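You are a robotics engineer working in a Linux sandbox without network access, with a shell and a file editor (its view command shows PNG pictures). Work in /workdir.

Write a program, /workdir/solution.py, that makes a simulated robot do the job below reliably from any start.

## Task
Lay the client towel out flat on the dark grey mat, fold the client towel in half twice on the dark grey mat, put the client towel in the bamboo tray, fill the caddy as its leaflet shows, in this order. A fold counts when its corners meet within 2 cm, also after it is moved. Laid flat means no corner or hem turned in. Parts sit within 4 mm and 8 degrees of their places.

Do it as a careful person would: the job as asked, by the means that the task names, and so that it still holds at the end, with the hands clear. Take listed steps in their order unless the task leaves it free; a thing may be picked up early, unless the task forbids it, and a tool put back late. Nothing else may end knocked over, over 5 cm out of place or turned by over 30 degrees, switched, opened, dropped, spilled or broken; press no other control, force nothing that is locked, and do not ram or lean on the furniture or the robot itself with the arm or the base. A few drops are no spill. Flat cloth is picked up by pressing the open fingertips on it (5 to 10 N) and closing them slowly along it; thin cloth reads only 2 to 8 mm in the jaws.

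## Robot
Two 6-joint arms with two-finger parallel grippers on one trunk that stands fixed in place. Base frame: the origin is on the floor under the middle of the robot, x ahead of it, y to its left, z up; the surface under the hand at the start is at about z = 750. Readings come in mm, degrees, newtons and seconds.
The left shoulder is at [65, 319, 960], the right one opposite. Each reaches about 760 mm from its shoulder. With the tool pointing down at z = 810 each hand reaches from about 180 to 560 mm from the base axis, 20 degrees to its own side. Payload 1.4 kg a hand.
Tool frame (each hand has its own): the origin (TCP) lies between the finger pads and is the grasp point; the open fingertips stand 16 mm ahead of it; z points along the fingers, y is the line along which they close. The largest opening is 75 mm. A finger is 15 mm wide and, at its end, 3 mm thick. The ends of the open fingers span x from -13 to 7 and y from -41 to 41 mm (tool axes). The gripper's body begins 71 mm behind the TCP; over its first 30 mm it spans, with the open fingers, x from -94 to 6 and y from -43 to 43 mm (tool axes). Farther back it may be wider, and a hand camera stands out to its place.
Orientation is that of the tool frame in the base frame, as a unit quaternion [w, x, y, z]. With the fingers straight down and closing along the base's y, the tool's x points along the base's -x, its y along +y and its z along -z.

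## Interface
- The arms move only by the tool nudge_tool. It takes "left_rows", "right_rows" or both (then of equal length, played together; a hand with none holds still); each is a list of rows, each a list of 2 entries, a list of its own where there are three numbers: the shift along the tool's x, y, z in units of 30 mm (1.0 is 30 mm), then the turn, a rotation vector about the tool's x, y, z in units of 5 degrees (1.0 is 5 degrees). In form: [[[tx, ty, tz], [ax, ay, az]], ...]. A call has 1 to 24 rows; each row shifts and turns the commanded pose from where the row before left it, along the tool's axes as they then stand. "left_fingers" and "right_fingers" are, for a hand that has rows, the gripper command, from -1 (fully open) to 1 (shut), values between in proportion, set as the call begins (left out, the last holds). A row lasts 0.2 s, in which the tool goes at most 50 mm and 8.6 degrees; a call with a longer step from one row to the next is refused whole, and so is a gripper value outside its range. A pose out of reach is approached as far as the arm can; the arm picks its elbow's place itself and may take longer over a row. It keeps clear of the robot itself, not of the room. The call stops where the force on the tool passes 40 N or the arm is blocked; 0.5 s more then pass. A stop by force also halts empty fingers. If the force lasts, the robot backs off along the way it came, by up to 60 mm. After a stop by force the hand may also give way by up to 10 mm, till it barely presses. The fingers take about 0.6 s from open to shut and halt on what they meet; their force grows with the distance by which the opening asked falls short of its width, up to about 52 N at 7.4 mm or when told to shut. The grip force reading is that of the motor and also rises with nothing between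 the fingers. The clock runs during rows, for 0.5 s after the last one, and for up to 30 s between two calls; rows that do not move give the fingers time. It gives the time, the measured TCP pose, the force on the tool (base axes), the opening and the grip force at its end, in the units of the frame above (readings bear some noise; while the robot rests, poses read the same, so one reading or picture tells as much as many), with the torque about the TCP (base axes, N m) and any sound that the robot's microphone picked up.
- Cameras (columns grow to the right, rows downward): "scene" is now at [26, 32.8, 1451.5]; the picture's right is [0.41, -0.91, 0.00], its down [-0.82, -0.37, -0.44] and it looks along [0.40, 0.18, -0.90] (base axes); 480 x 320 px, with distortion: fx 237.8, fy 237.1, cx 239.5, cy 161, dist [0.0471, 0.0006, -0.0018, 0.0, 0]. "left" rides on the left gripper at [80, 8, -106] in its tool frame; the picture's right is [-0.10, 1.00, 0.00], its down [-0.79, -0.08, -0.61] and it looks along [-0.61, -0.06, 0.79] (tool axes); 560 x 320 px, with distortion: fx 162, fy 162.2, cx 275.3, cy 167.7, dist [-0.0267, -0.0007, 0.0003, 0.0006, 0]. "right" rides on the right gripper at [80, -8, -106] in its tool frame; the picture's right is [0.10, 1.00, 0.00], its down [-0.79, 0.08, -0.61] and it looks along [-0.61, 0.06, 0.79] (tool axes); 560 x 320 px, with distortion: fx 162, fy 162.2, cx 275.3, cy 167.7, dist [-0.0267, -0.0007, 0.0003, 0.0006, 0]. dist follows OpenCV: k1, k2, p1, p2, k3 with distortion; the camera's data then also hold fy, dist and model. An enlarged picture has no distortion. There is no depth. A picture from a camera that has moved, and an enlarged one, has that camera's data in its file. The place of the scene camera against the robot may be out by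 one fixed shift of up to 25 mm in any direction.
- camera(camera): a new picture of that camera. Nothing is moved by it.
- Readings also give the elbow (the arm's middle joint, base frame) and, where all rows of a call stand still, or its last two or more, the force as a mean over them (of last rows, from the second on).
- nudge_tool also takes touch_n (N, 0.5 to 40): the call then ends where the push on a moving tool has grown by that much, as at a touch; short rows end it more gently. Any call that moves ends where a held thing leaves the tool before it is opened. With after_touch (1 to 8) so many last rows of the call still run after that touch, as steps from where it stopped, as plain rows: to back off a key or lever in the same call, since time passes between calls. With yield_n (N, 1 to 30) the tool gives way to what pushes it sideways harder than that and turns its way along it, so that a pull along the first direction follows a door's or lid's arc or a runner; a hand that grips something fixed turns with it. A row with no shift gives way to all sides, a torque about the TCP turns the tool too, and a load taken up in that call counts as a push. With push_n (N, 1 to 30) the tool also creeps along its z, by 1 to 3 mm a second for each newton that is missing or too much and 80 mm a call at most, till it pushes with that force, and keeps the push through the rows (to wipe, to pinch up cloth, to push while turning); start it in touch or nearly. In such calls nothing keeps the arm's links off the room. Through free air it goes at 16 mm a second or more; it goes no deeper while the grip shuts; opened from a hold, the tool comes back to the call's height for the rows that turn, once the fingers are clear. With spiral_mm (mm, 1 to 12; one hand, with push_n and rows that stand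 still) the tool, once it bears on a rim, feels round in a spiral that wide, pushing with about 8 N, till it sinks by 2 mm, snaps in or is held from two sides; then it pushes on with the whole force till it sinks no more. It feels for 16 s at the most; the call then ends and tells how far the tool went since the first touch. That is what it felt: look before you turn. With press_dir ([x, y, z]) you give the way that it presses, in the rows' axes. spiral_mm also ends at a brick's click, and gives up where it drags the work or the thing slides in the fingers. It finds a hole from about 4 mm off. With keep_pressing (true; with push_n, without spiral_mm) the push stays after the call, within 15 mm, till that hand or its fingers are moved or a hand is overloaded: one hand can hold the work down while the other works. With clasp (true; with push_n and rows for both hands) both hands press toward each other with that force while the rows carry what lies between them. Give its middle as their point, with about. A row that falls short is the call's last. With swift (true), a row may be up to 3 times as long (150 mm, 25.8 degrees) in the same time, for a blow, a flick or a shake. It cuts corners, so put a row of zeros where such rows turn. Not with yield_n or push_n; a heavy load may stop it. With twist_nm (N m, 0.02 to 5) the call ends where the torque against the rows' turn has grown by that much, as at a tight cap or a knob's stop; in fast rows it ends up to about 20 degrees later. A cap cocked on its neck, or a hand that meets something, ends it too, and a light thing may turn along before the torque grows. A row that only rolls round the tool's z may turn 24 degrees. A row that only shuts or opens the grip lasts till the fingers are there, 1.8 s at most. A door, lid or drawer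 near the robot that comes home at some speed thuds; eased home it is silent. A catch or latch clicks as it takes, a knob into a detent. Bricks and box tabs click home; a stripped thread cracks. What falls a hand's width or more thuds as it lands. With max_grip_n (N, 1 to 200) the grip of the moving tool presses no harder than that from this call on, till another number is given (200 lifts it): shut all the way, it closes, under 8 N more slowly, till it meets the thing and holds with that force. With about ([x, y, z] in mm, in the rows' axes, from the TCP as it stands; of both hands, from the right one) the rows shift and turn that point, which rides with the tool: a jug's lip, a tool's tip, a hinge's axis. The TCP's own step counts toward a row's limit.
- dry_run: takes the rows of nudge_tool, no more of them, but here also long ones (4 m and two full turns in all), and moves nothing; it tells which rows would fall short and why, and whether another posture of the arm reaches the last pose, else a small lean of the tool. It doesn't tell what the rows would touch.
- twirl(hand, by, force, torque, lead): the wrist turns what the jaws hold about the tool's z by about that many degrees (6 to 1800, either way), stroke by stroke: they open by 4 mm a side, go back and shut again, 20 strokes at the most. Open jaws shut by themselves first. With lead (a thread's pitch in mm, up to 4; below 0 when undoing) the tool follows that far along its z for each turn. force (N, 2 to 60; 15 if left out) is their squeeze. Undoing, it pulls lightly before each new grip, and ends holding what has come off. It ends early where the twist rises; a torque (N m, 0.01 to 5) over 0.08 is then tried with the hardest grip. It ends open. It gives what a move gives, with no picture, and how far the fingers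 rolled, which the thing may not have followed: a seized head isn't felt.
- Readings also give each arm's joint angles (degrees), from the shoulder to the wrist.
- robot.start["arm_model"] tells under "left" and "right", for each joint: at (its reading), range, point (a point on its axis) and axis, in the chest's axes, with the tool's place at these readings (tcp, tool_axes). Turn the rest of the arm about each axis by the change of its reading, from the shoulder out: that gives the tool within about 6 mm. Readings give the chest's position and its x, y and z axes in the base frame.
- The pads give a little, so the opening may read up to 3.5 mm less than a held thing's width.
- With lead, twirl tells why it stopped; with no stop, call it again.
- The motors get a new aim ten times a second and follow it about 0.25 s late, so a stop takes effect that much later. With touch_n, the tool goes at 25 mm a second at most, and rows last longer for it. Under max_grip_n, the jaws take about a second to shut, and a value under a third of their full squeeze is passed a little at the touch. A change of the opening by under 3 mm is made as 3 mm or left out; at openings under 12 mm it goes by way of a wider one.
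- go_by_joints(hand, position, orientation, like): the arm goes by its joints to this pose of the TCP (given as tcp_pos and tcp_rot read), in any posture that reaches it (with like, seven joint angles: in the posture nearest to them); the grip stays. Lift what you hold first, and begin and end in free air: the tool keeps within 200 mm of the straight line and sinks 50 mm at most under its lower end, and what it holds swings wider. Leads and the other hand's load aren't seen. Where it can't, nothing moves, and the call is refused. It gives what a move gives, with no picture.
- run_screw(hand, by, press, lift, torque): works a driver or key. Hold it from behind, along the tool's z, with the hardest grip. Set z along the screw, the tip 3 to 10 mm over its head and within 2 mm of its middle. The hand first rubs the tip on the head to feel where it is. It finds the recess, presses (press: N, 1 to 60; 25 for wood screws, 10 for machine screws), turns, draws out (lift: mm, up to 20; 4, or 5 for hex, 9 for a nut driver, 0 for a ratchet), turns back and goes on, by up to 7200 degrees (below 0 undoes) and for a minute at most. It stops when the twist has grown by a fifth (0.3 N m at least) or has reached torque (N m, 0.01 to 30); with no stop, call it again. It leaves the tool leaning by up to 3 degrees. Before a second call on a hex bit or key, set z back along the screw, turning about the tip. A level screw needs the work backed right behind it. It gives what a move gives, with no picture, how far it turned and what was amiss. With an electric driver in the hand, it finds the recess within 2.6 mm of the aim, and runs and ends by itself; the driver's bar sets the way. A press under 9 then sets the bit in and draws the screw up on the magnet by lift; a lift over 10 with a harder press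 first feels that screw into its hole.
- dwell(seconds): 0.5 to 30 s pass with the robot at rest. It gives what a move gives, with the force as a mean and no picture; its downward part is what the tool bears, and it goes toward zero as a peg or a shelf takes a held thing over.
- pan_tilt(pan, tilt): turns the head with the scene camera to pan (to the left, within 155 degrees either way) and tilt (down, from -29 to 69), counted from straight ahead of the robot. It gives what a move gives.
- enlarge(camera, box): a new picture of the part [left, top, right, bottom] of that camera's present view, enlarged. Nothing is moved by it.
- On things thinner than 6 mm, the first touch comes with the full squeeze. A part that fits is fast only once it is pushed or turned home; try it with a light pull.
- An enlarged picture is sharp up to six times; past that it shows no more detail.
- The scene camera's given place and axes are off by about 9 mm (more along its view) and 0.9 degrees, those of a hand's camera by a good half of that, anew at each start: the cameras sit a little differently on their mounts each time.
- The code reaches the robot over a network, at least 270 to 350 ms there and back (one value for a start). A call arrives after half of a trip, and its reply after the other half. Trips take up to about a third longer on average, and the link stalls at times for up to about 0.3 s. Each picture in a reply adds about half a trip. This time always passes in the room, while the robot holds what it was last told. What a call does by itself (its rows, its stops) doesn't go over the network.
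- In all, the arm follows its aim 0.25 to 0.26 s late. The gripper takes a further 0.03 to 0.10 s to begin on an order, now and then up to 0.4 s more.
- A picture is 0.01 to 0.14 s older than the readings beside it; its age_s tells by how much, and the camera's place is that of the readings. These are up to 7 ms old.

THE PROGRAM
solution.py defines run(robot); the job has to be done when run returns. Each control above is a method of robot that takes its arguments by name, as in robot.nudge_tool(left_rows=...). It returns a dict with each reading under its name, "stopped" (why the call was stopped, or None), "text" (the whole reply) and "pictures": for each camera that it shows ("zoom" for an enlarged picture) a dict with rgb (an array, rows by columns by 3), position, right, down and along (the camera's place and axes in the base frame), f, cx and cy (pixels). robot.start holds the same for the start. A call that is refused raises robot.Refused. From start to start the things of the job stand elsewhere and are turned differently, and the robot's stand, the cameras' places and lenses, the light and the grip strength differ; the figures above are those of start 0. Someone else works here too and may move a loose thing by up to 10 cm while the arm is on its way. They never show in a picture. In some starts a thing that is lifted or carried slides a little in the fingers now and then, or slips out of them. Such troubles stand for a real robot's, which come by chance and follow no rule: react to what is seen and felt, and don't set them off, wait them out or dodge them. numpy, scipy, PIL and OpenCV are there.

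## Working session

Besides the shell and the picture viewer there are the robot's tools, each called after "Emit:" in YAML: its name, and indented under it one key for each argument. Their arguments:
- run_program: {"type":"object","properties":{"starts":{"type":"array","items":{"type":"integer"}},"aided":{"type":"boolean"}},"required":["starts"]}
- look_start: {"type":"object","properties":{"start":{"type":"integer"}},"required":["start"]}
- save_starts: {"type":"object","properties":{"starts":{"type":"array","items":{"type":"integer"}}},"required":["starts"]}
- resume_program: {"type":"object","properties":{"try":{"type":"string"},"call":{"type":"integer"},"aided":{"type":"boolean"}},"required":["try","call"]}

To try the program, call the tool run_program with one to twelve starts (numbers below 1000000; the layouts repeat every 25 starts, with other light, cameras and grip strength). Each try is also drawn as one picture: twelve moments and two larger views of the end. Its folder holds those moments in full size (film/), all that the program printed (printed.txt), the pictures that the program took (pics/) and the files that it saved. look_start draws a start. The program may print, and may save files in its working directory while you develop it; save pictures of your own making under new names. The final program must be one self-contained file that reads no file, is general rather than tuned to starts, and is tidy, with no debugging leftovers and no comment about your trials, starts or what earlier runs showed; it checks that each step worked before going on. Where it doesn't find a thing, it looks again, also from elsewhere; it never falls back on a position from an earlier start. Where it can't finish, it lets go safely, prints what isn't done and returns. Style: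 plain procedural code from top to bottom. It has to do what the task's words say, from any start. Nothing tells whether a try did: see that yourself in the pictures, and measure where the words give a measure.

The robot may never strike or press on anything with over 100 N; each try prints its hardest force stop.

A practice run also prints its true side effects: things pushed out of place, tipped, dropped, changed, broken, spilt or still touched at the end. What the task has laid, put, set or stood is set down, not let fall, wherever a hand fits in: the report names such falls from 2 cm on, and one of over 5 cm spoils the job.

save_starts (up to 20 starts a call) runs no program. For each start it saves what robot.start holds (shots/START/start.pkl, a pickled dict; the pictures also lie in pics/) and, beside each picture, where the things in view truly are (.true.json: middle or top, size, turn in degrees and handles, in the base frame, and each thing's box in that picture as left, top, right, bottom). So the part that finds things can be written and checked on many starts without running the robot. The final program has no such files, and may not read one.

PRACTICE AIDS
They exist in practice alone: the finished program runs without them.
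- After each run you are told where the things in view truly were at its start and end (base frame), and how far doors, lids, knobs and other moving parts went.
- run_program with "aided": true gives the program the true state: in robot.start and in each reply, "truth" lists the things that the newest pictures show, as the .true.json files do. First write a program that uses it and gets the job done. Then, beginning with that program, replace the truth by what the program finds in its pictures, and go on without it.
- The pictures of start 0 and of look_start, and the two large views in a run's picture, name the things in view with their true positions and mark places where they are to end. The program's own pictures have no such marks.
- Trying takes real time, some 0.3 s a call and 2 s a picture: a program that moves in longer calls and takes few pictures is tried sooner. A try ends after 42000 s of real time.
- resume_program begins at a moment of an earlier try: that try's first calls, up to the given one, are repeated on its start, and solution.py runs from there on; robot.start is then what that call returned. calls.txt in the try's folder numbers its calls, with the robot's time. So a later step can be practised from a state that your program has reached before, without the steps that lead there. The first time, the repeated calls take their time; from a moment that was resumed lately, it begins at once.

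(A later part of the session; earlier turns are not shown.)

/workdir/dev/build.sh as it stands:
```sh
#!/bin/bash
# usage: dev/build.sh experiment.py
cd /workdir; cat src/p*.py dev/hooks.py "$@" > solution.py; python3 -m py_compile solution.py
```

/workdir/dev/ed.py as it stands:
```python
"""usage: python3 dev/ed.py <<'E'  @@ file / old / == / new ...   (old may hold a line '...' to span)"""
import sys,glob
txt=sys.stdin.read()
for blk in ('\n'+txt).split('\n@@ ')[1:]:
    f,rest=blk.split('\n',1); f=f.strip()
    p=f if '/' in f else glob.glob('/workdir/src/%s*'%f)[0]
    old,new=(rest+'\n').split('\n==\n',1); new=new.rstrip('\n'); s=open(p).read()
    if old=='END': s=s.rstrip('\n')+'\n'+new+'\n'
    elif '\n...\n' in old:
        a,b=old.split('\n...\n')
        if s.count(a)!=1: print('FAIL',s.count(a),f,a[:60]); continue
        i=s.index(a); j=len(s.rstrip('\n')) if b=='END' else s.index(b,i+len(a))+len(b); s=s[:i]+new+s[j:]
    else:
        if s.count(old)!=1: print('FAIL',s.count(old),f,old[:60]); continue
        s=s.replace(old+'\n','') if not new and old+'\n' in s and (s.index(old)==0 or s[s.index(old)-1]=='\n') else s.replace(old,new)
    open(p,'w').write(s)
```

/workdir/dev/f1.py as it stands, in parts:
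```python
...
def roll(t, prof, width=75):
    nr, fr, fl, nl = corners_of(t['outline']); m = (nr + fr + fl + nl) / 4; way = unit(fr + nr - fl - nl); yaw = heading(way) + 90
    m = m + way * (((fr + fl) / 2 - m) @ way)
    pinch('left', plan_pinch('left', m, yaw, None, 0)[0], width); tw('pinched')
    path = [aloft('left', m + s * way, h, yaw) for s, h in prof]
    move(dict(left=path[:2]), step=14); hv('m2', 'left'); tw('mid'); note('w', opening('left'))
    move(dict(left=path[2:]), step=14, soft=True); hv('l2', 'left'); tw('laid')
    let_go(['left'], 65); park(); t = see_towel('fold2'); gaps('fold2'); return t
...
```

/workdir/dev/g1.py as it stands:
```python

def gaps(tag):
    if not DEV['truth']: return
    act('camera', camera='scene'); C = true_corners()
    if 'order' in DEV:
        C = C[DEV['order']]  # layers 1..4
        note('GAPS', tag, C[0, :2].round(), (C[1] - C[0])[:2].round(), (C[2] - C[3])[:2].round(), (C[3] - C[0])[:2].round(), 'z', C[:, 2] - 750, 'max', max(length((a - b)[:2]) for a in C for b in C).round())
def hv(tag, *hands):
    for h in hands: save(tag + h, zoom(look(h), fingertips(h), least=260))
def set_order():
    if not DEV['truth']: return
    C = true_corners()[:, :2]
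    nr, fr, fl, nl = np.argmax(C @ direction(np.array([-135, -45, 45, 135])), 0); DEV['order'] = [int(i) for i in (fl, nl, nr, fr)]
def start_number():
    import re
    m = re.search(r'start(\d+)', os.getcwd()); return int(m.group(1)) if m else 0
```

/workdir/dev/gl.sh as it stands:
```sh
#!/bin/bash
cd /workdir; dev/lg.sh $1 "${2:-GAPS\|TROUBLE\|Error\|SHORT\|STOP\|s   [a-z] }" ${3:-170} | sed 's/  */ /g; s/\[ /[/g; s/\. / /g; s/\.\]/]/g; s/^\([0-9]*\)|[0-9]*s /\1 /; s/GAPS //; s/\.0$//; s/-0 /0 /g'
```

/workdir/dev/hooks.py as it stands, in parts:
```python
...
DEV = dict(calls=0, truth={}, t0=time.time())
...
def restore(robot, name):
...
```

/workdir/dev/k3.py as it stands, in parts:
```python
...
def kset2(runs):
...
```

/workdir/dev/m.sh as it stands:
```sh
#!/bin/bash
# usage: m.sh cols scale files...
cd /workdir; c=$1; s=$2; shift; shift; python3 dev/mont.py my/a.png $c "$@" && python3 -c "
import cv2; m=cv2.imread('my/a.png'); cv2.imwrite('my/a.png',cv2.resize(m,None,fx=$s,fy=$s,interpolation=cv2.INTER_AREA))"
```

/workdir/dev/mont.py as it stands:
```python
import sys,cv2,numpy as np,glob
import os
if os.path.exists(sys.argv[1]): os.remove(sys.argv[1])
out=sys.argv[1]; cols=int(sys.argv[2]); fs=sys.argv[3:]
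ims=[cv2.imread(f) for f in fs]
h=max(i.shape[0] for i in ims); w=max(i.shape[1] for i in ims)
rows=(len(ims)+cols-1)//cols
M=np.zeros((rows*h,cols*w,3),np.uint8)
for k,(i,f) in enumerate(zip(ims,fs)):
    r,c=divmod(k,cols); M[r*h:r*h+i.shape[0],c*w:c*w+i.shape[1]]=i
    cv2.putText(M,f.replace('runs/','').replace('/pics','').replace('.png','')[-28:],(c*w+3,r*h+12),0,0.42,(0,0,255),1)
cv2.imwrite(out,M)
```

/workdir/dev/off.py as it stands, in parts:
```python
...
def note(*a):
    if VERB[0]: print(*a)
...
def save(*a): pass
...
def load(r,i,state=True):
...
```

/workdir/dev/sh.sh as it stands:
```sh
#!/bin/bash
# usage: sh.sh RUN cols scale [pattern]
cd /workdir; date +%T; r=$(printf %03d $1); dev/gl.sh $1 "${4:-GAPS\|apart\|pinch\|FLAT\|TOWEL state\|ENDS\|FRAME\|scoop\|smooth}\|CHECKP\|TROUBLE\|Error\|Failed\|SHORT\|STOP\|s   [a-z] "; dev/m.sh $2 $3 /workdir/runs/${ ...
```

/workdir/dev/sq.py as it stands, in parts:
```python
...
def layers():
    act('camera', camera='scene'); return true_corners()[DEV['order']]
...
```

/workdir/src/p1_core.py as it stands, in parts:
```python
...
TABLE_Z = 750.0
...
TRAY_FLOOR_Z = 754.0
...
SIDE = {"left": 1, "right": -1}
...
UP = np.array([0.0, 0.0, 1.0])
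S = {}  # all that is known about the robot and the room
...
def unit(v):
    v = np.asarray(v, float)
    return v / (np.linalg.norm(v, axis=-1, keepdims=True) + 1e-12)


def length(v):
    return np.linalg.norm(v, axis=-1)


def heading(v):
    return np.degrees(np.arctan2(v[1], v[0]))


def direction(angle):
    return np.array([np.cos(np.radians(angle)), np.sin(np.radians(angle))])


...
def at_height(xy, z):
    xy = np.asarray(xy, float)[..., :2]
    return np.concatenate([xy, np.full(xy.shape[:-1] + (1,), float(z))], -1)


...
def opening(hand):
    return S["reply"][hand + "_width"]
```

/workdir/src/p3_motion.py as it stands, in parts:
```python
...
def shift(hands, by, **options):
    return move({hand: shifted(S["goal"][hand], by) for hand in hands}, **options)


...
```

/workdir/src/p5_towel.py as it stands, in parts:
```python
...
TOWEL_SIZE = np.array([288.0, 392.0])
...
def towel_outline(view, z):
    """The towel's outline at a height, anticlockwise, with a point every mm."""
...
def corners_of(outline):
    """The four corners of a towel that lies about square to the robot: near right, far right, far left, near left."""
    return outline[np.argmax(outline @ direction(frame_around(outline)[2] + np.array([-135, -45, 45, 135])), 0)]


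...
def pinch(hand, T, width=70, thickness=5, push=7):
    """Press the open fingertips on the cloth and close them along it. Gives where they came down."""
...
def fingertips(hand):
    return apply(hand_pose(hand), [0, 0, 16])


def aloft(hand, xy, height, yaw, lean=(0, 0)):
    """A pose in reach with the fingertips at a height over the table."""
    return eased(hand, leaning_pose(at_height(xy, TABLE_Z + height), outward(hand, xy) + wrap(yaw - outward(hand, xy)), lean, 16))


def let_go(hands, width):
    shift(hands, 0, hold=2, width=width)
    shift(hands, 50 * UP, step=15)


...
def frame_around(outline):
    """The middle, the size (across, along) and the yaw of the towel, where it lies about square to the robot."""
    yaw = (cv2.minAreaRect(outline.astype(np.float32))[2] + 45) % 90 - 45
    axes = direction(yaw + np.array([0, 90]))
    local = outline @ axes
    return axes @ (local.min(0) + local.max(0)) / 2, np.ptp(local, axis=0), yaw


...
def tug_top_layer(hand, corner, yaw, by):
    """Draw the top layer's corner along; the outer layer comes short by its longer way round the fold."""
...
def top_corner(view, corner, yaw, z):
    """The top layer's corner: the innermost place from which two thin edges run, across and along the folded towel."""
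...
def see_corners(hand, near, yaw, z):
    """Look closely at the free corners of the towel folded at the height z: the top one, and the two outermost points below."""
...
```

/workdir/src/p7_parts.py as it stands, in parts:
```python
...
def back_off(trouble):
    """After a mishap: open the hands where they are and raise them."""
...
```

```bash
cd /workdir && for s in 115 121 118 120; do echo == $s; grep "GAPS\|TROUBLE\|pinch.* 1[0-9]\.[0-9]\] w\|FRAME 1" runs/080_start$s/log.txt | grep -v "GAPS fold2\|GAPS home\|GAPS end" | sed 's/  */ /g; s/\[ /[/g; s/\. / /g; s/\.\]/]/g; s/^\([0-9]*\)|[0-9]*s /\1 /; s/GAPS //; s/\.0$//; s/-0 /0 /g; s/pinch.*shut//' | cut -c1-90 | awk '/ w /{printf " <%s,%s>", $(NF-2), $NF; next}{printf "\n%s", $0}'; echo; done; dev/m.sh 6 0.55 runs/080_start112/s_*_k.png runs/080_start118/s_*_k.png runs/080_start120/s_*_k.png
```

```text
== 115

256 TROUBLE an arm cannot follow its way
359 FRAME 1 [367.2 268.1] [160.5 402.2] -0.16 0.55
360 fold1 [303 465] [-7 -4] [-8 -4] [-1 -393] z [3 7 13 3] max 397
378 f2laid [294 439] [-12 -17] [1 -11] [-4 -103] z [3 8 31 25] max 114
381 f2open [294 435] [-12 -16] [2 0] [-1 -30] z [3 8 50 37] max 30
397 left [294 435] [-12 -17] [0 30] [-5 -21] z [3 8 10 20] max 30
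413 left [296 439] [-13 -17] [-7 13] [2 -4] z [3 8 11 20] max 27
449 right [300 -117] [-12 -18] [0 27] [-7 -25] z [7 12 18 24] max 27
466 right [301 -116] [-12 -17] [-5 13] [-2 -11] z [7 12 18 24] max 21
== 121

364 FRAME 1 [396.1 261.6] [176.6 410.2] -1.03 0.59
365 fold1 [345 447] [-24 6] [-47 10] [17 -385] z [3 10 12 3] max 393
383 f2laid [342 431] [-25 6] [-22 -6] [16 -102] z [3 9 28 25] max 116
386 f2open [341 431] [-24 6] [-31 69] [10 -64] z [3 9 29 36] max 78
403 left [341 431] [-24 7] [-52 11] [27 -2] z [3 4 10 22] max 53 <16.2],4.7>
420 left [341 434] [-24 7] [-23 19] [-2 -10] z [3 4 10 20] max 30 <16.5],5.5>
436 left [341 435] [-24 7] [-11 16] [-14 -7] z [3 4 10 19] max 27
472 right [341 -128] [-29 3] [-15 19] [-14 -21] z [7 8 14 23] max 29 <17.4],0.3> <18.3],3.1>
509 right [340 -127] [-29 5] [-6 18] [-23 -16] z [7 8 14 21] max 29 <17.3],4.7>
525 right [344 -115] [-30 7] [-6 20] [-25 -16] z [7 8 14 20] max 31 <17.9],4.9>
542 right [345 -111] [-30 8] [-4 19] [-26 -14] z [7 8 14 19] max 31 <17.6],5.2>
558 right [347 -107] [-30 7] [-10 11] [-20 -6] z [7 9 14 21] max 31
== 118

302 FRAME 1 [345.5 219.5] [163.4 406.1] -0.45 0.55
303 fold1 [281 408] [-9 3] [-8 2] [1 -390] z [3 8 18 3] max 393
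322 f2laid [273 385] [-10 1] [0 -2] [1 -111] z [3 8 34 28] max 115
325 f2open [273 384] [-9 1] [5 113] [-2 -103] z [3 8 15 28] max 113
342 left [273 384] [-10 1] [-1 17] [-2 -7] z [3 8 11 20] max 17 <15.1],0> <16.9],8.4>
390 TROUBLE the towel's top layer could not be pinched
397 left [272 387] [-10 0] [2 16] [-9 -11] z [3 8 13 21] max 16 <17.3],7.7> <18.1],5.5>
416 TROUBLE a move was stopped: stopped in row 3 (left hand): the held thing left the tool
423 left [271 388] [-8 1] [4 19] [-11 -13] z [3 8 13 20] max 19 <16.9],5>
439 left [272 390] [-9 1] [1 13] [-9 -8] z [3 8 13 20] max 13
475 right [289 -126] [-10 0] [5 21] [-16 -18] z [7 11 17 24] max 24 <18.9],3.8>
492 right [302 -114] [-10 1] [7 25] [-19 -22] z [7 11 17 23] max 29 <17.7],1.4> <19.3],3.8>
519 right [302 -111] [-11 0] [7 13] [-18 -9] z [7 11 17 23] max 20 <18.5],4.1>
535 right [303 -108] [-10 0] [6 0] [-17 1] z [7 10 15 32] max 17 <17.7],0> <18.5],3.4>
562 right [302 -108] [-10 -1] [-10 -25] [-2 26] z [7 11 16 22] max 28
562 TROUBLE the towel's corners are 29 mm apart
804 FRAME 1 [348.3 215 ] [163.6 401.2] 0.61 0.55
805 fold1 [284 414] [-10 -4] [-16 -5] [6 -394] z [3 13 9 3] max 399
821 f2laid [276 389] [-10 -5] [-7 -25] [18 -93] z [3 12 32 33] max 119
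824 f2open [276 389] [-10 -5] [-14 18] [21 -23] z [3 12 40 29] max 36
840 left [276 389] [-11 -5] [-16 26] [20 -22] z [3 10 14 27] max 35 <17.3],5>
856 left [276 389] [-10 -5] [0 16] [4 -11] z [3 10 14 21] max 17 <17.7],4.8>
872 left [276 390] [-10 -5] [1 11] [4 -6] z [3 9 14 22] max 18
872 TROUBLE the towel's corners are 18 mm apart <18.1],4.3>
1068 FRAME 1 [348.2 217 ] [161.2 406.7] 0.52 0.55
1069 fold1 [279 407] [-8 -2] [-4 1] [6 -393] z [3 8 8 3] max 393
1088 f2laid [272 385] [-7 -3] [-4 7] [3 -117] z [3 8 31 28] max 117
1091 f2open [279 392] [-8 -2] [6 88] [-4 -107] z [3 8 52 27] max 107
1107 left [279 393] [-8 -3] [1 17] [-5 -11] z [3 8 15 22] max 17 <19.2],7.7> <15.9],0> <15.8],1.2> <17.7],7.7> <17.5],8.4>
1156 TROUBLE the towel's top layer could not be pinched
1163 left [277 394] [-7 -1] [5 13] [-12 -10] z [3 8 14 20] max 16
1198 right [289 -122] [-8 -2] [9 22] [-20 -21] z [7 12 18 23] max 29 <16.8],0> <19.2],3.6>
1226 right [292 -118] [-8 -2] [-2 22] [-9 -20] z [7 12 18 25] max 22 <17.4],0> <18.4],3.6>
1253 right [293 -112] [-8 -1] [-2 0] [-9 2] z [7 12 18 24] max 11
== 120

343 FRAME 1 [350 209.7] [163.5 404.2] -1.31 0.55
344 fold1 [290 400] [-11 -1] [-6 3] [-11 -390] z [3 9 10 5] max 390
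362 f2laid [282 376] [-11 -1] [-4 3] [-9 -104] z [3 9 32 27] max 104
365 f2open [282 375] [-11 -2] [4 109] [-6 -98] z [3 9 23 29] max 109
381 left [282 375] [-11 -2] [0 14] [-8 -3] z [3 8 12 21] max 14 <15.5],3.6>
397 left [284 381] [-11 -1] [4 12] [-10 -1] z [3 8 11 20] max 13 <15.6],5>
413 left [285 381] [-12 -1] [0 14] [-7 -3] z [3 8 11 20] max 14 <15.2],3.7>
429 left [285 382] [-11 -1] [-1 18] [-5 -7] z [3 8 11 20] max 18 <14.5],0> <15.5],8.2> <14.5],0> <14.4],0>
478 TROUBLE the towel's top layer could not be pinched
485 left [282 380] [-10 0] [0 12] [-10 -7] z [3 8 13 20] max 12
521 right [293 -136] [-9 0] [6 19] [-13 -12] z [7 12 17 23] max 20 <18.6],4.2>
549 right [304 -124] [-9 2] [12 22] [-15 -15] z [7 12 18 23] max 25 <17.8],1.1> <19.5],8.3> <19.9],6.6> <18.3],1.1>
601 TROUBLE the towel's top layer could not be pinched
609 right [301 -125] [-9 2] [10 16] [-20 -16] z [7 12 18 23] max 26 <18.7],4>
625 right [302 -124] [-9 1] [1 16] [-11 -16] z [7 12 18 24] max 19 <18.1],0> <19.7],3.2>
654 right [302 -117] [-9 0] [8 4] [-17 -4] z [7 12 18 24] max 17
```

View /workdir/my/a.png

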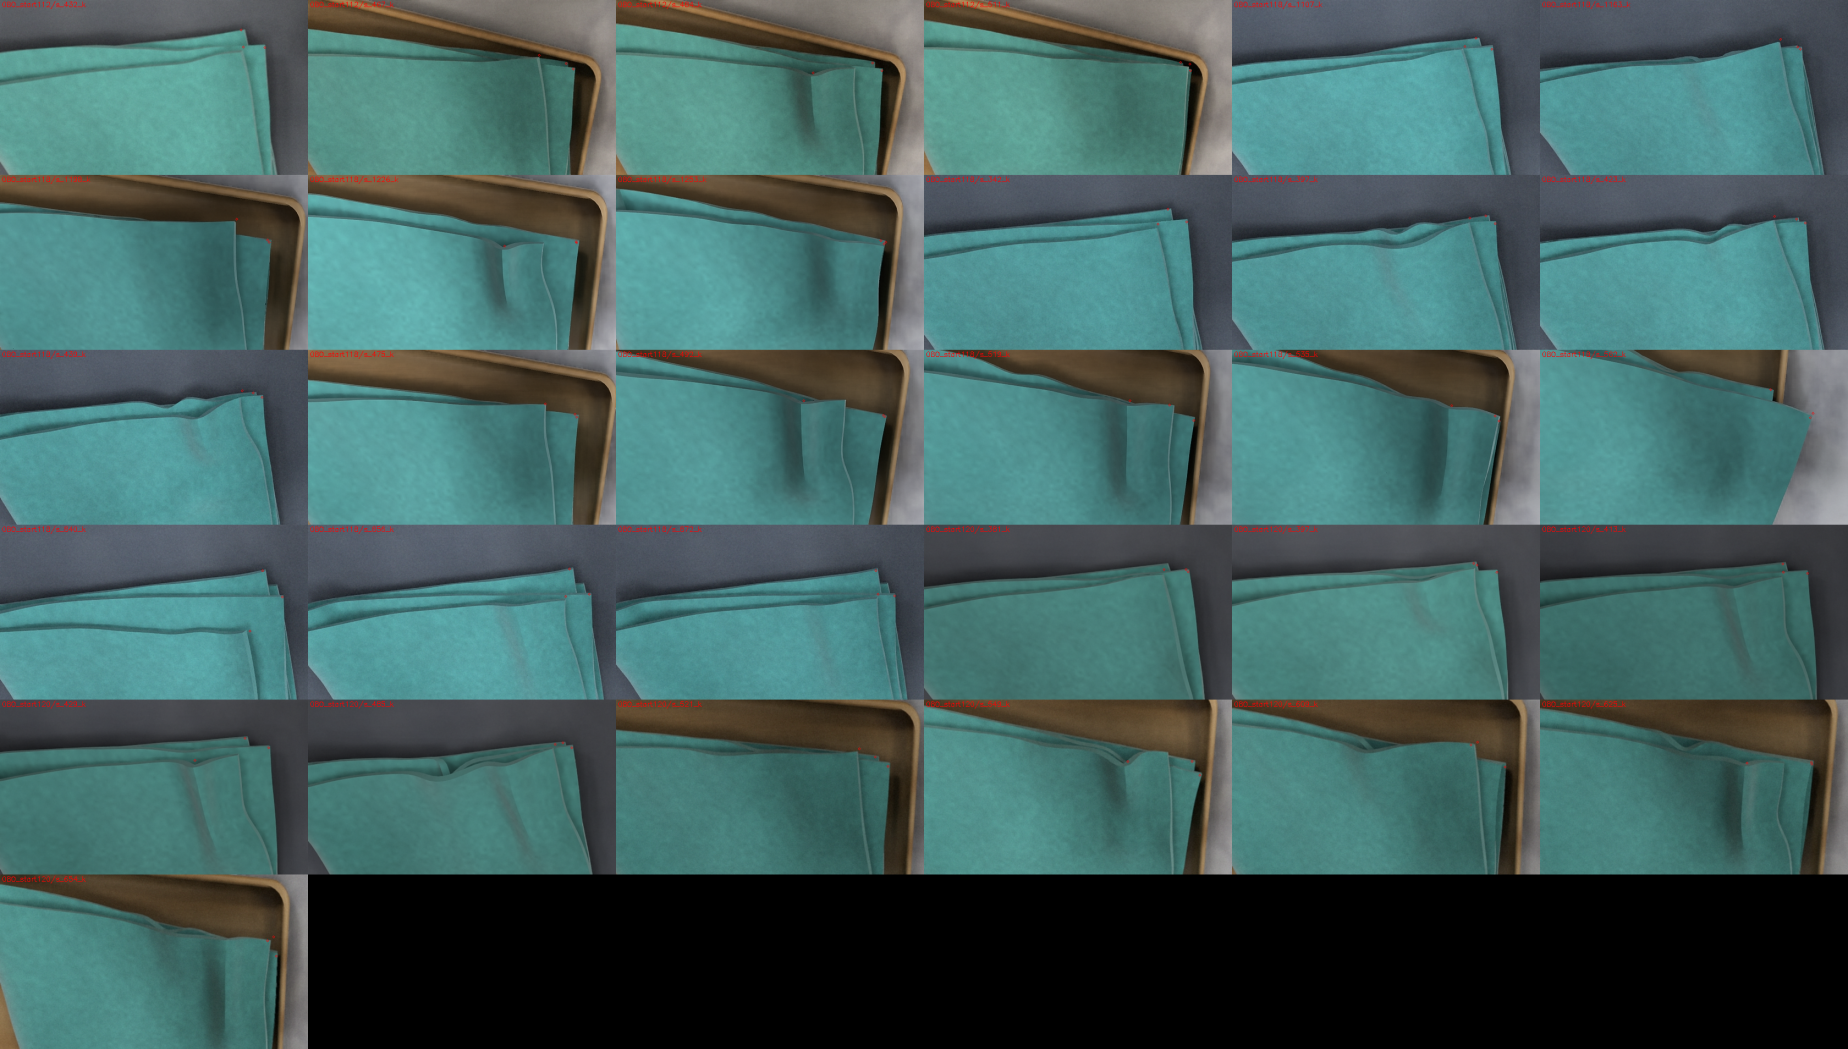

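```bash
cd /workdir && python3 dev/ed.py <<'E'
@@ p5
def smooth_down(width, ahead):
...
    shift(list(SIDE), 50 * UP, step=15)
==
def smooth_down(hands, width, by=(0, 0), push=5):
    """Set the pinched cloth down and stroke the fingertips lightly apart on it, shifting meanwhile. That takes the ridge out."""
    for hand in hands:
        shift([hand], -25 * UP, step=4, touch_n=push)
        press = {"push_n": push, "press_dir": (-S["goal"][hand][2, :3]).tolist()}
        shift([hand], 0, hold=2, **press)
        for third in (1, 2, 3):
            shift([hand], at_height(by, 0) / 3, hold=2, width=third * width / 3, **press)
            if push < 5: note("   stroke", fingertips(hand), opening(hand))  # dev
    shift(hands, 50 * UP, step=15)
@@ p5
(0, 16)])
    smooth_down(70, 0)


def spread_by_corners
==
(0, 16)])
    smooth_down(SIDE, 70)


def spread_by_corners
@@ p5
smooth_down(70, 0)
==
smooth_down(SIDE, 70)
@@ p5
smooth_down(46, 27)
==
smooth_down(SIDE, 46, (27, 0))
E
cat > dev/r.py <<'E'
def tug2(hand, corner, yaw, by, deep, width, lift, wide):
    way = direction(yaw + 90)
    pinch(hand, aloft(hand, corner - deep * way + 26 * direction(yaw), 0, yaw), width, 25, 3); gaps('pinched')
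    shift([hand], lift * UP, step=7)
    shift([hand], at_height(by + 4 * way, 0), step=5); gaps('pulled'); hv('p', hand)
    smooth_down([hand], wide, wide / 2 * way, 3); gaps('smooth')
def run(robot):
    restore(robot, 'tray'); DEV['stop'] = robot.start['time'] + 130
    n = len(__import__('glob').glob('/workdir/runs/08[1-9]*/log.txt')); P = [(33, 34, 14, 36), (49, 36, 14, 40), (27, 32, 14, 34)][(n - 1) % 3]; note('  v ', n, P)
    try:
        C = layers()[:, :2]; by = C[:3].mean(0) - C[3]; gaps('before')
        note('  t ', by); tug2('right', C[3], 0, by, *P); see_corners('right', C[2], 0, TRAY_FLOOR_Z)
    except Exception:
        note(traceback.format_exc()[-600:])
E
dev/build.sh dev/g1.py dev/sq.py dev/r.py
```

```text
(no output)
```

Emit:
resume_program:
  try: "077_start5"
  call: 324
  aided: true

```text
start 5: the program ran to its end; ended at 721 s after 30 calls; force stops 0; side effects: towel tray was pushed out of place; picture: runs/081_start5/film.png
truly, at the start (base frame, mm): client towel middle [281.0, 161.0, 780.0], its own corners [[181.0, 144.0, 753.0], [311.0, 174.0, 753.0], [417.0, 168.0, 753.0], [174.0, 161.0, 792.0]], 18% lying open; dark grey mat top [380.0, 250.0, 750.0], turned -90.0 degrees; bamboo tray top [340.0, -19.0, 754.0], turned -80.0 degrees; manicure caddy middle [464.0, 684.0, 770.0], turned 7.0 degrees; base coat bottle middle [264.0, 700.0, 797.0], turned -6.0 degrees; cherry polish bottle middle [479.0, 529.0, 797.0], turned -80.0 degrees; top coat bottle middle [207.0, 574.0, 797.0], turned -41.0 degrees; nail prep bottle middle [428.0, 533.0, 797.0], turned -52.0 degrees; small oil bottle middle [353.0, 568.0, 797.0], turned -30.0 degrees; hand cream tube middle [200.0, 675.0, 800.0], turned 124.0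 degrees; nail dusting brush middle [263.0, 515.0, 796.0], turned -93.0 degrees; bamboo tray middle [340.0, -19.0, 760.0], turned -80.0 degrees; caddy board middle [338.0, 603.0, 754.0], turned -94.0 degrees
truly, at the end (base frame, mm): client towel middle [372.0, -198.0, 766.0], its own corners [[295.0, -113.0, 778.0], [299.0, -111.0, 757.0], [292.0, -110.0, 763.0], [293.0, -107.0, 769.0]], 27% lying open; dark grey mat top [380.0, 250.0, 750.0], turned -90.0 degrees; bamboo tray top [381.0, -225.0, 754.0], turned -3.0 degrees; manicure caddy middle [464.0, 684.0, 770.0], turned 7.0 degrees; base coat bottle middle [264.0, 700.0, 797.0], turned -6.0 degrees; cherry polish bottle middle [479.0, 529.0, 797.0], turned -80.0 degrees; top coat bottle middle [207.0, 574.0, 797.0], turned -41.0 degrees; nail prep bottle middle [428.0, 533.0, 797.0], turned -52.0 degrees; small oil bottle middle [353.0, 568.0, 797.0], turned -30.0 degrees; hand cream tube middle [200.0, 675.0, 800.0], turned 124.0 degrees; nail dusting brush middle [263.0, 515.0, 796.0], turned -93.0 degrees; bamboo tray middle [381.0, -225.0, 760.0], turned -3.0 degrees; caddy board middle [338.0, 603.0, 754.0], turned -94.0 degrees
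```

```bash
cd /workdir && dev/sh.sh 81 4 0.7 "GAPS\|CORNERS\|wedge\|pinch\|stroke\|restored"
```

```text
02:55:47
== runs/081_start5
324 restored /workdir/runs/077_start5/cp_tray.pkl 0.4
324 v 1 (33, 34, 14, 36)
326 before [278 -133] [-7 0] [2 21] [-9 -17] z [7 13 19 24] max 21
326 t [4.3 18.3]
335 pinch right [295 -183 766] [0 0 0] [-0.9 -1 20.6] [-1.2 -0.2 20.3] shut [-1.9 -0.8 19.2] w 3
336 pinched [278 -135] [-7 0] [1 27] [-7 -24] z [7 14 20 27] max 27
339 pulled [279 -130] [-7 1] [-3 9] [-3 -4] z [7 13 19 24] max 9
344 stroke [298.4 -157.8 770.9] 11.8
345 stroke [298.6 -152.4 770.3] 23.7
346 stroke [298.5 -147 769.6] 35.5
348 smooth [279 -117] [-7 1] [-2 6] [-4 -2] z [7 13 19 28] max 7
353 wedge [99.3 99.4] 0.24
353 CORNERS right 353 [273 -116.7] [3.9 4.9] [0.2 0.5] gap 6.32
354 right [279 -117] [-7 1] [-2 6] [-4 -2] z [7 13 19 28] max 7
```

View /workdir/my/a.png

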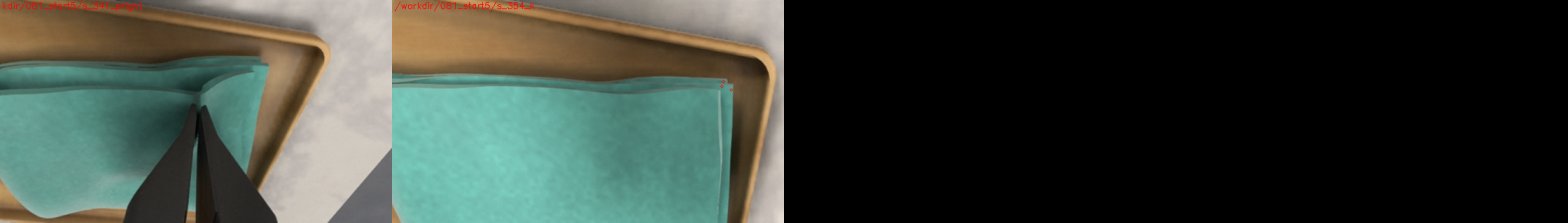

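```bash
cd /workdir && for s in 107 112 113 114 117 119 122 123; do echo == $s; grep "GAPS left\|GAPS right\|pinch.* 1[3-9]\.[0-9]\] w\|pinch.* 2[0-9]\.[0-9]\] w\|pinch.* [12][0-9]\. \] w" runs/080_start$s/log.txt | sed 's/  */ /g; s/\[ /[/g; s/\. / /g; s/\.\]/]/g; s/^\([0-9]*\)|[0-9]*s /\1 /; s/GAPS //; s/\.0$//; s/-0 /0 /g; s/pinch.*shut//; s/ z .*max//' | cut -c1-90 | awk '/ w /{printf " <%s>", $NF; next}{printf "\n%s", $0}'; echo; done | grep -v '^$'
```

```text
== 107
299 left [297 398] [-8 0] [-1 10] [-2 2] 13
334 right [305 -126] [-7 0] [3 20] [-7 -15] 20 <8.4> <4.5>
361 right [313 -114] [-7 1] [10 22] [-13 -17] 24 <3.6>
378 right [312 -115] [-7 1] [-2 5] [-2 0] 7
== 112
432 left [300 419] [-10 -2] [1 13] [-2 -3] 15
467 right [293 -111] [-8 -1] [4 23] [-10 -19] 23 <5.2>
484 right [293 -109] [-8 -2] [-1 17] [-4 -13] 17 <0> <3.1>
511 right [292 -105] [-7 -2] [2 3] [-7 2] 7
== 113
439 left [281 427] [-10 0] [-3 15] [-4 -4] 15
474 right [289 -117] [-10 1] [2 21] [-12 -20] 23 <4.4>
490 right [290 -115] [-10 1] [-7 15] [-3 -14] 17 <5.2>
506 right [291 -112] [-10 0] [-6 9] [-4 -8] 11
== 114
376 left [307 461] [-10 1] [2 17] [-7 -10] 17 <4>
392 left [309 465] [-11 1] [0 15] [-7 -10] 15
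429 right [313 -113] [-13 -1] [3 26] [-14 -25] 29 <5.2>
445 right [314 -110] [-13 -1] [-3 15] [-8 -14] 16 <5.1>
461 right [315 -107] [-13 0] [-1 13] [-10 -11] 15
== 117
946 left [295 405] [-7 -7] [-6 20] [8 -11] 21 <1> <5.8>
973 left [292 411] [-8 -6] [-5 3] [1 -9] 10
1009 right [300 -123] [-5 0] [4 20] [-3 -17] 20 <5.1>
1025 right [301 -121] [-5 0] [-2 8] [3 -4] 9
== 119
378 left [290 396] [-10 -7] [-9 18] [10 -9] 20 <0> <7.6> <8> <2.8>
425 left [284 398] [-10 -6] [-5 10] [0 -10] 12
462 right [287 -126] [-5 -1] [0 23] [0 -17] 23 <5.2>
478 right [288 -124] [-5 -1] [-4 7] [4 -1] 9
== 122
363 left [289 392] [-9 -8] [-2 29] [-2 -33] 33 <2.2>
379 left [292 398] [-9 -6] [2 18] [-6 -21] 22 <5.4>
395 left [294 403] [-9 -6] [-1 9] [-3 -12] 12
430 right [285 -122] [-8 -6] [1 23] [-5 -26] 26 <5>
446 right [286 -120] [-8 -5] [-6 6] [2 -9] 11
== 123
394 left [316 413] [-8 -2] [6 30] [-8 -25] 31 <4.9>
410 left [319 418] [-9 -2] [-2 12] [-1 -8] 12
445 right [317 -108] [-8 -5] [3 26] [-5 -28] 28 <5.1>
461 right [318 -105] [-7 -5] [-3 5] [2 -7] 9
```

```bash
cd /workdir && python3 dev/ed.py <<'E'
@@ p5
def find_tips(outline):
...
minimum_filter1d(angles, 61, mode="wrap")))]
==
def find_tips(outline, reach=35):
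    """The outline's pointed places, each with its angle and the heading from there into the cloth."""
    before, after = (heading((np.roll(outline, shift_by, 0) - outline).T) for shift_by in (reach, -reach))
    angles = (before - after) % 360
    return [{"at": outline[k], "angle": angles[k], "inward": after[k] + angles[k] / 2}
            for k in np.flatnonzero((angles < 135) & (angles == minimum_filter1d(angles, int(1.75 * reach), mode="wrap")))]
E
cat > /tmp/a.py <<'E'
__name__='x'; exec(open('/workdir/dev/k3.py').read())
for k in kset2([80]):
    z=TABLE_Z+(4 if 'k3' in k['name'] else 0); v=k['views'][0]; C=k['C'][:,:2]
    o=towel_outline(v,z+10); c=o[np.argmax(o@direction(135))]; near=o[length(o-c)<45]
    old=near[np.argmax(near@direction(np.array([110,160])),0)]; t=top_corner(v,c,0,z+23)
    res=[]
    for reach in (4,5):
        tips=np.array([p['at'] for p in find_tips(o,reach) if length(p['at']-c)<45]).reshape(-1,2); P=np.r_[[t],old,tips]; res+=[len(tips),int(length(P[:,None]-P).max())]
    P=np.r_[[t],old]; g=int(length(P[:,None]-P).max()); tr=int(length(C[:,None]-C).max())
    if abs(g-tr)>3 or res[1]>g+1 or res[3]>g+1: print(k['name'],g,res,'true',tr)
for d in sorted(glob.glob('/workdir/runs/080_*')+glob.glob('/workdir/runs/076_*')):
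    name='%d_%s'%(int(os.path.basename(d)[:3]),d.split('start')[1])
    for l in open(d+'/log.txt'):
        if 'GAPS fold1' in l:
            i=int(l.split('|')[0])-1; v=load(name,i); o=towel_outline(v,756); m,size,yaw=frame_around(o); loc=(o-m)@direction(yaw+np.array([0,90]))
            w=[np.median([np.ptp(loc[abs(loc[:,1]-y)<1.5,0]) for y in np.arange(y0-25,y0+25,3)]) for y0 in (150,0,-150)]
            a=[np.array(x.split(),float) for x in re.findall(r'\[([^\]]*)\]',l)]
            print(name,size.round(),np.round(w),'left',a[1],'right',a[2])
E
python3 /tmp/a.py
```

```text
80_112 k3 483 42 [1, 42, 1, 42] true 17
80_113 k3 473 19 [1, 19, 1, 19] true 23
80_113 k3 489 12 [1, 12, 1, 12] true 16
80_113 k3 505 6 [1, 6, 1, 6] true 10
80_114 k3 428 24 [1, 24, 1, 24] true 28
80_114 k3 444 12 [1, 12, 1, 12] true 16
80_114 k3 460 10 [1, 10, 1, 10] true 14
80_115 k2 396 26 [2, 26, 2, 26] true 30
80_115 k2 412 9 [2, 27, 2, 27] true 27
80_115 k3 465 9 [2, 20, 2, 21] true 20
80_118 k3 474 20 [1, 20, 1, 20] true 24
80_118 k3 491 49 [2, 49, 2, 49] true 29
80_118 k3 518 40 [2, 40, 2, 40] true 20
80_118 k3 534 31 [1, 31, 1, 31] true 17
80_118 k2 839 31 [1, 31, 1, 31] true 35
80_118 k3 1197 23 [2, 26, 2, 26] true 29
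80_118 k3 1225 45 [1, 45, 1, 45] true 22
80_118 k3 1252 3 [1, 3, 1, 3] true 11
80_120 k3 548 45 [1, 45, 1, 45] true 25
80_120 k3 624 38 [1, 38, 1, 38] true 19
80_120 k3 653 11 [2, 11, 1, 11] true 17
80_121 k2 402 48 [1, 48, 1, 48] true 53
80_121 k2 435 15 [1, 15, 1, 15] true 26
80_121 k3 471 24 [1, 24, 1, 24] true 29
80_121 k3 508 18 [1, 18, 1, 18] true 29
80_121 k3 524 21 [1, 21, 1, 21] true 31
80_121 k3 541 17 [1, 17, 1, 17] true 31
80_121 k3 557 11 [1, 11, 1, 11] true 30
76_25 [158. 406.] [155. 156. 151.] left [-7.  7.] right [-4. 12.]
76_26 [159. 402.] [157. 154. 154.] left [-9.  2.] right [-6.  1.]
76_27 [159. 403.] [155. 156. 151.] left [-8.  0.] right [-1.  1.]
76_29 [157. 410.] [153. 149. 154.] left [18. 15.] right [-9. 15.]
76_34 [162. 405.] [156. 157. 154.] left [-8.  2.] right [-13.   2.]
76_35 [160. 401.] [157. 157. 151.] left [-8.  4.] right [-4.  2.]
76_36 [162. 404.] [156. 158. 157.] left [-9.  1.] right [-31.   7.]
76_41 [161. 402.] [155. 156. 157.] left [-10.  -3.] right [-11.  -4.]
80_107 [159. 403.] [155. 148. 151.] left [-7.  0.] right [-5.  8.]
80_112 [161. 414.] [154. 157. 155.] left [-10.  -1.] right [-7.  2.]
80_113 [162. 410.] [155. 156. 154.] left [-9.  1.] right [-13.   1.]
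80_114 [165. 402.] [154. 157. 154.] left [-10.   1.] right [-6.  4.]
80_115 [161. 402.] [154. 156. 153.] left [-7. -4.] right [-8. -4.]
80_117 [162. 400.] [155. 155. 155.] left [-8. -7.] right [-7. -1.]
80_118 [163. 406.] [156. 157. 155.] left [-9.  3.] right [-8.  2.]
80_118 [164. 401.] [153. 155. 158.] left [-10.  -4.] right [-16.  -5.]
80_118 [161. 407.] [156. 156. 152.] left [-8. -2.] right [-4.  1.]
80_119 [160. 406.] [153. 155. 152.] left [-10.  -6.] right [-12.  -1.]
80_120 [164. 404.] [156. 157. 153.] left [-11.  -1.] right [-6.  3.]
80_121 [177. 410.] [160. 175. 169.] left [-24.   6.] right [-47.  10.]
80_122 [161. 405.] [155. 158. 153.] left [-9. -8.] right [-8. -6.]
80_123 [161. 403.] [155. 158. 154.] left [-9. -2.] right [-10.  -1.]
```

```bash
cd /workdir && python3 dev/ed.py <<'E'
@@ p5
    width = 32
    for attempt in range(5):
...
        let_go([hand], 40)
==
    width = 34
    for deeper in (0, 4, -4, 8, 12):
        pinch(hand, aloft(hand, spot + deeper * direction(yaw - 70), 0, yaw), width, 25, 3)
        if 2 < opening(hand) < 6:
            return
        wider = 4 if opening(hand) < 6 else -4
        smooth_down([hand], width, push=3)
        width += wider
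@@ p5
    shift([hand], at_height(15 * way, 0), step=5, width=32, hold=2)
    shift([hand], 40 * UP, step=12)
==
    smooth_down([hand], 36, 18 * way, 3)
@@ p5
            if push < 5: note("   stroke", fingertips(hand), opening(hand))  # dev
    shift
==
    shift
@@ p5
the top one, and the two outermost points below."""
==
the top one first, then those that stand out below."""
@@ p5
    outline = outline[length(outline - corner) < 45]
...
    return corners
==
    tips = [tip["at"] for tip in find_tips(outline, 4) if length(tip["at"] - corner) < 40]
    outline = outline[length(outline - corner) < 45]
    corners = np.array([top_corner(view, corner, yaw, z + 23), *tips, *outline[np.argmax(outline @ direction(yaw + np.array([110, 160])), 0)]])
    note("CORNERS", hand, view["id"], corners[0], *(corners[:0:-1] - corners[0]), "gap", length(corners[:, None] - corners).max()); gaps(hand); save("k", view, np.c_[corners, z + np.array([23] + [10] * (len(corners) - 1))])  # dev
    return corners
@@ p5
def even_corners(hand, stack, z, wish):
...
    if gap > CORNER_GAP:
==
def even_corners(hand, stack, z, wish, limit):
    """Tug at the top layer until the four corners are no farther apart than wished, or at least within a limit."""
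    corners, yaw = corners_of(stack["outline"]), frame_around(stack["outline"])[2]
    for tugs, longest in enumerate((32, 20, 14, 12, 0)):
        corners = see_corners(hand, corners[-1], yaw, z)
        gap = length(corners[:, None] - corners).max()
        by = (corners[1:].min(0) + corners[1:].max(0)) / 2 + 3 * direction(yaw) - corners[0]
        if gap < min(wish + tugs, limit) or not 5 < length(by) < 60 or not longest:
            break
        try:
            tug_top_layer(hand, corners[0], yaw, unit(by) * min(0.9 * length(by), longest))
        except Failed as trouble:
            back_off(trouble)
    if gap > limit:
@@ p5
TABLE_Z, 13)
==
TABLE_Z, 16, 19)
@@ p5
TRAY_FLOOR_Z, 11)
==
TRAY_FLOOR_Z, 11, 16)
@@ p5
pinched up
CORNER_GAP = 18.0  # how far apart the corners of a good fold may be seen
==
pinched up
@@ p5
    if any(abs(frame_around(towel["outline"])[1] - TOWEL_SIZE / [2, times] - 15) > 30) or towel["share"] * times < 0.45:
==
    excess = frame_around(towel["outline"])[1] - TOWEL_SIZE / [2, times]
    if excess.min() < -15 or any(excess > ([26, 32] if times == 1 else [50, 45])) or towel["share"] * times < 0.45:
E
sed -n 1,175p src/p6_sight.py; grep "top coat" runs/080_start119/log.txt | head -5 | cut -c1-200
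```

```text
# ---------------------------------------------------------------- finding the caddy's parts

PARTS = {  # in the leaflet's order: shape, colour of the lower and of the upper piece, hole
    "base coat": ("bottle", "white", "white", 0),
    "cherry polish": ("bottle", "red", "red", 1),
    "top coat": ("bottle", "black", "black", 2),
    "nail prep": ("bottle", "blue", "blue", 3),
    "brush": ("brush", "copper", "purple", 6),
    "hand cream": ("tube", "white", "towel", 5),
    "oil": ("bottle", "amber", "amber", 4),
}
PROFILES = {  # heights and radii; the upper piece begins at the fifth
    "bottle": np.array([[0, 0, 2, 36, 42, 43, 77.5, 78, 78], [0, 12.8, 14.5, 14.5, 9, 9.5, 7.9, 7.4, 0]]),
    "tube": np.array([[0, 0, 1.5, 21, 22, 24, 83, 85, 85], [0, 13.2, 14.5, 14.5, 14, 14, 12.6, 11, 0]]),
    "brush": np.array([[0, 0, 2, 25, 46, 63, 67, 76, 76], [0, 12.8, 14.4, 14.5, 10.7, 15.2, 15.2, 9, 0]]),
}


def surface_of(shape):
    """A fine mesh of a part's surface and its normals. A part's origin is the middle of its foot, z is its axis."""
    way = np.r_[0, np.cumsum(length(np.diff(PROFILES[shape]).T))]
    h, r = (np.interp(np.arange(0, way[-1], 1.1), way, values)[:, None, None] for values in PROFILES[shape])
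    ring = at_height(direction(np.arange(0, 360, 6)).T, 0)
    return r * ring + h * UP, unit(np.gradient(h, axis=0) * ring - np.gradient(r, axis=0) * UP)


SURFACES = {shape: surface_of(shape) for shape in PROFILES}


def height_of(name):
    return PROFILES[PARTS[name][0]][0, -1]


def middle_of(name):
    return apply(S["parts"][name], UP * height_of(name) / 2)


def beyond_edge(name, size, xy):
    """How far places lie outside of a flat thing, negative inside."""
    return (abs(apply(np.linalg.inv(flat_pose(S[name], 0)), at_height(xy, 0))[..., :2]) - np.divide(size, 2)).max(-1)


def ground_under(xy):
    if beyond_edge("caddy", CADDY_SIZE, xy) < 0:
        return CADDY_Z
    return BOARD_Z if beyond_edge("board", BOARD_SIZE, xy) < 7 else TABLE_Z


def resting_pose(name, xy, tilt=0.0, yaw=0.0, ground=None):
    """A part with its middle over xy and its foot on the ground, tilted towards the heading yaw."""
    R = turn([0, 0, yaw]) @ turn([0, tilt, 0])
    z = (ground_under(xy) if ground is None else ground) + 14.5 * np.sin(np.radians(tilt))
    return pose(at_height(xy[:2] - R[:2, 2] * height_of(name) / 2, z), R)


def silhouette(name, eye):
    """Points round a part's outline as seen from an eye, and their normals, all in the part's frame."""
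    shape = PARTS[name][0]
    points, normals = SURFACES[shape]
    sight = unit(points - eye)
    facing = np.sum(normals * sight, -1)
    found = np.zeros(facing.shape, bool)
    for axis, step in ((0, 1), (0, -1), (1, 1), (1, -1)):
        beside = np.roll(facing, step, axis)
        found |= (facing * beside < 0) & (abs(facing) < abs(beside))
    found[[0, -1]] = False
    points, normals, sight = points[found], unit(normals - facing[..., None] * sight)[found], sight[found]
    ray = points[:, None] + np.arange(-40, 41, 4)[:, None] * sight[:, None]
    depth = np.interp(ray[..., 2], *PROFILES[shape][:, 1:-1], left=0, right=0) - length(ray[..., :2])
    free = (np.minimum(depth, np.minimum(ray[..., 2], height_of(name) - ray[..., 2])) < 0.4).all(1)
    return points[free], normals[free]


def part_cues(view, name, slack, shaded=False):
    """Maps of a picture: where the part's two colours show, and where edges run near by, for eight directions."""
    shade = np.log(cv2.GaussianBlur(view["bare"], (0, 0), 0.9) + 0.1)
    dx, dy = (cv2.Sobel(shade, -1, *order) / 8 for order in ((1, 0), (0, 1)))
    xx, xy, yy = ((a * b).sum(-1) for a, b in ((dx, dx), (dx, dy), (dy, dy)))
    kernel = cv2.getStructuringElement(cv2.MORPH_ELLIPSE, (2 * max(1, round(slack)) + 1,) * 2)
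    edges = []
    for c, s in direction(np.arange(8) * 22.5).T:
        across = c * c * xx + 2 * c * s * xy + s * s * yy
        beside = np.minimum(*(np.roll(across, (round(k * s), round(k * c)), (0, 1)) for k in (4, -4)))
        higher = np.maximum(*(np.roll(across, (round(k * s), round(k * c)), (0, 1)) for k in (2, -2))) > across
        edges.append(cv2.dilate((~higher * across / (xx + yy + beside + 0.005 ** 2)).astype(np.float32) ** 3, kernel))
    colours = ["grey" if shaded and colour == "white" else colour for colour in PARTS[name][1:3]]
    return [has_colour(view["image"], colour).astype(np.float32) for colour in colours], np.array(edges)


def pixels_per_mm(view, point):
    return view["f"] / max(20, (point - view["pose"][:3, 3]) @ view["pose"][:3, 2])


def match_part(view, cues, name, T, shifts, above=-1):
    """How well a part above some height, at the pose T moved by each of the shifts, explains a picture (0 to 1)."""
    def pick(image, points, *layer):
        pixels = (project(view, apply(T, points)) + 0.5 + moves).astype(int)
        inside = np.clip(pixels, 0, np.array(image.shape[:-3:-1]) - 1)
        return image[(*layer, inside[..., 1], inside[..., 0])] * (inside == pixels).all(-1)

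    colours, edges = cues
    middle = apply(T, UP * height_of(name) / 2)
    moves = (project(view, middle + shifts) - project(view, middle))[:, None]
    points, normals = silhouette(name, apply(np.linalg.inv(T), view["pose"][:3, 3]))
    points, normals = points[points[:, 2] > above][::3], normals[points[:, 2] > above][::3]
    if len(points) < 10:
        return np.zeros(len(shifts))
    angles = heading((project(view, apply(T, points + normals)) - project(view, apply(T, points))).T)
    outline = pick(edges, points, np.round(angles / 22.5).astype(int) % 8).mean(1)
    high = points[:, 2] > PROFILES[PARTS[name][0]][0, 4]
    lower, upper = (pick(colour, (points - 4 * normals)[piece]).sum(1) / max(piece.sum(), 1)
                    for colour, piece in zip(colours, (~high, high)))
    outside = pick(colours[1], points + 5 * normals).mean(1) * (name != "base coat")
    sideways = length(np.cross(T[:3, 2], unit(middle - view["pose"][:3, 3]))) if S["held"] is None else 1
    return outline * np.minimum(upper + 0.2, 1) * np.minimum(lower + 0.6, 1) * (1 - 0.6 * outside) * min(sideways + 0.45, 1)


def fit_part(view, name, T):
    """Refine the pose of a part that rests on the ground. Gives the score and the pose."""
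    middle = apply(T, UP * height_of(name) / 2)
    tilt, yaw, scale = np.degrees(np.arccos(min(1, T[2, 2]))), heading(T[:3, 2]), pixels_per_mm(view, middle)
    sight = middle - view["pose"][:3, 3]
    for ground in (CADDY_Z, BOARD_Z, TABLE_Z)[int(tilt < 85):]:
        place = middle + sight / sight[2] * (resting_pose(name, middle, tilt, yaw, ground)[2, 3] - T[2, 3])
        if ground_under(place) == ground:
            break
    middle = place

    def setting(change):
        return view["pose"], {name: resting_pose(name, middle[:2] + change[:2], tilt + change[2], yaw + change[3], ground)}

    doubts = [5, 5, 1e-3, 1e-3] if tilt < 10 else [5, 5, 1 if tilt > 85 else 12, 8]
    change = fit_edges([view], setting, np.diag(doubts) ** 2, [max(3, round(mm * scale)) for mm in (3.5, 2.5, 1.5, 1)])[0]
    T = setting(change)[1][name]
    return match_part(view, part_cues(view, name, 0.6 * scale), name, T, np.zeros((1, 3)))[0] * likelihood(tilt), T


def likelihood(tilt):
    return 1.0 if tilt < 10 else 0.88 if tilt > 85 else 0.78


def search_part(view, name, places):
    """Try a part standing, leaning and lying at each of the places, which are 3 mm apart. Gives scores and poses."""
    scale = pixels_per_mm(view, at_height(places.mean(0), 775))
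    cues = part_cues(view, name, 1.8 * scale)
    near = sample(cv2.GaussianBlur(cues[0][1], (0, 0), 14 * scale), project(view, at_height(places, 780)))
    places, found = places[near > 0.03], [(0.0, None)]
    blocks = places // (0.08 * view["f"] / scale + 10)
    for block in np.unique(blocks, axis=0):
        group = places[np.all(blocks == block, 1)]
        shifts = at_height(group - group.mean(0), 0)
        for tilt, yaws in ((0, [0]), (55, range(0, 360, 15)), (90, range(0, 360, 10))):
            tries = []
            for yaw in yaws:
                T = resting_pose(name, group.mean(0), tilt, yaw, TABLE_Z + 4)
                scores = match_part(view, cues, name, T, shifts) * likelihood(tilt)
                tries.append((scores.max(), shifted(T, shifts[np.argmax(scores)])))
            found.append(best_of(tries))
    found.sort(key=lambda match: -match[0])
    return [fit_part(view, name, T) for score, T in found[:5] if score > max(0.2, 0.75 * found[0][0])]


def grid(low, high, spacing):
    return np.stack(np.meshgrid(*(np.arange(a, b, spacing, float) for a, b in zip(low, high))), -1).reshape(-1, 2)


def part_points(name, T, margin=0.0):
    points, normals = (values[::6, ::5].reshape(-1, 3) for values in SURFACES[PARTS[name][0]])
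    return apply(T, points + margin * normals)


def hole_pose(name):
    return pose(apply(flat_pose(S["caddy"], HOLE_Z), at_height(HOLES[PARTS[name][3]], 0)))

47|76s    in hole scene top coat 0.03
60|76s    rough top coat [(0.56, array([463., 706.]))]
60|76s found top coat 0.56 [462.7 745.5 764.4] tilt 90.1 yaw 90 | err [-1.2  0.   0.4] 90
499|1038s    in hole scene top coat 0.03
512|1038s    rough top coat [(0.55, array([463., 707.]))]
```

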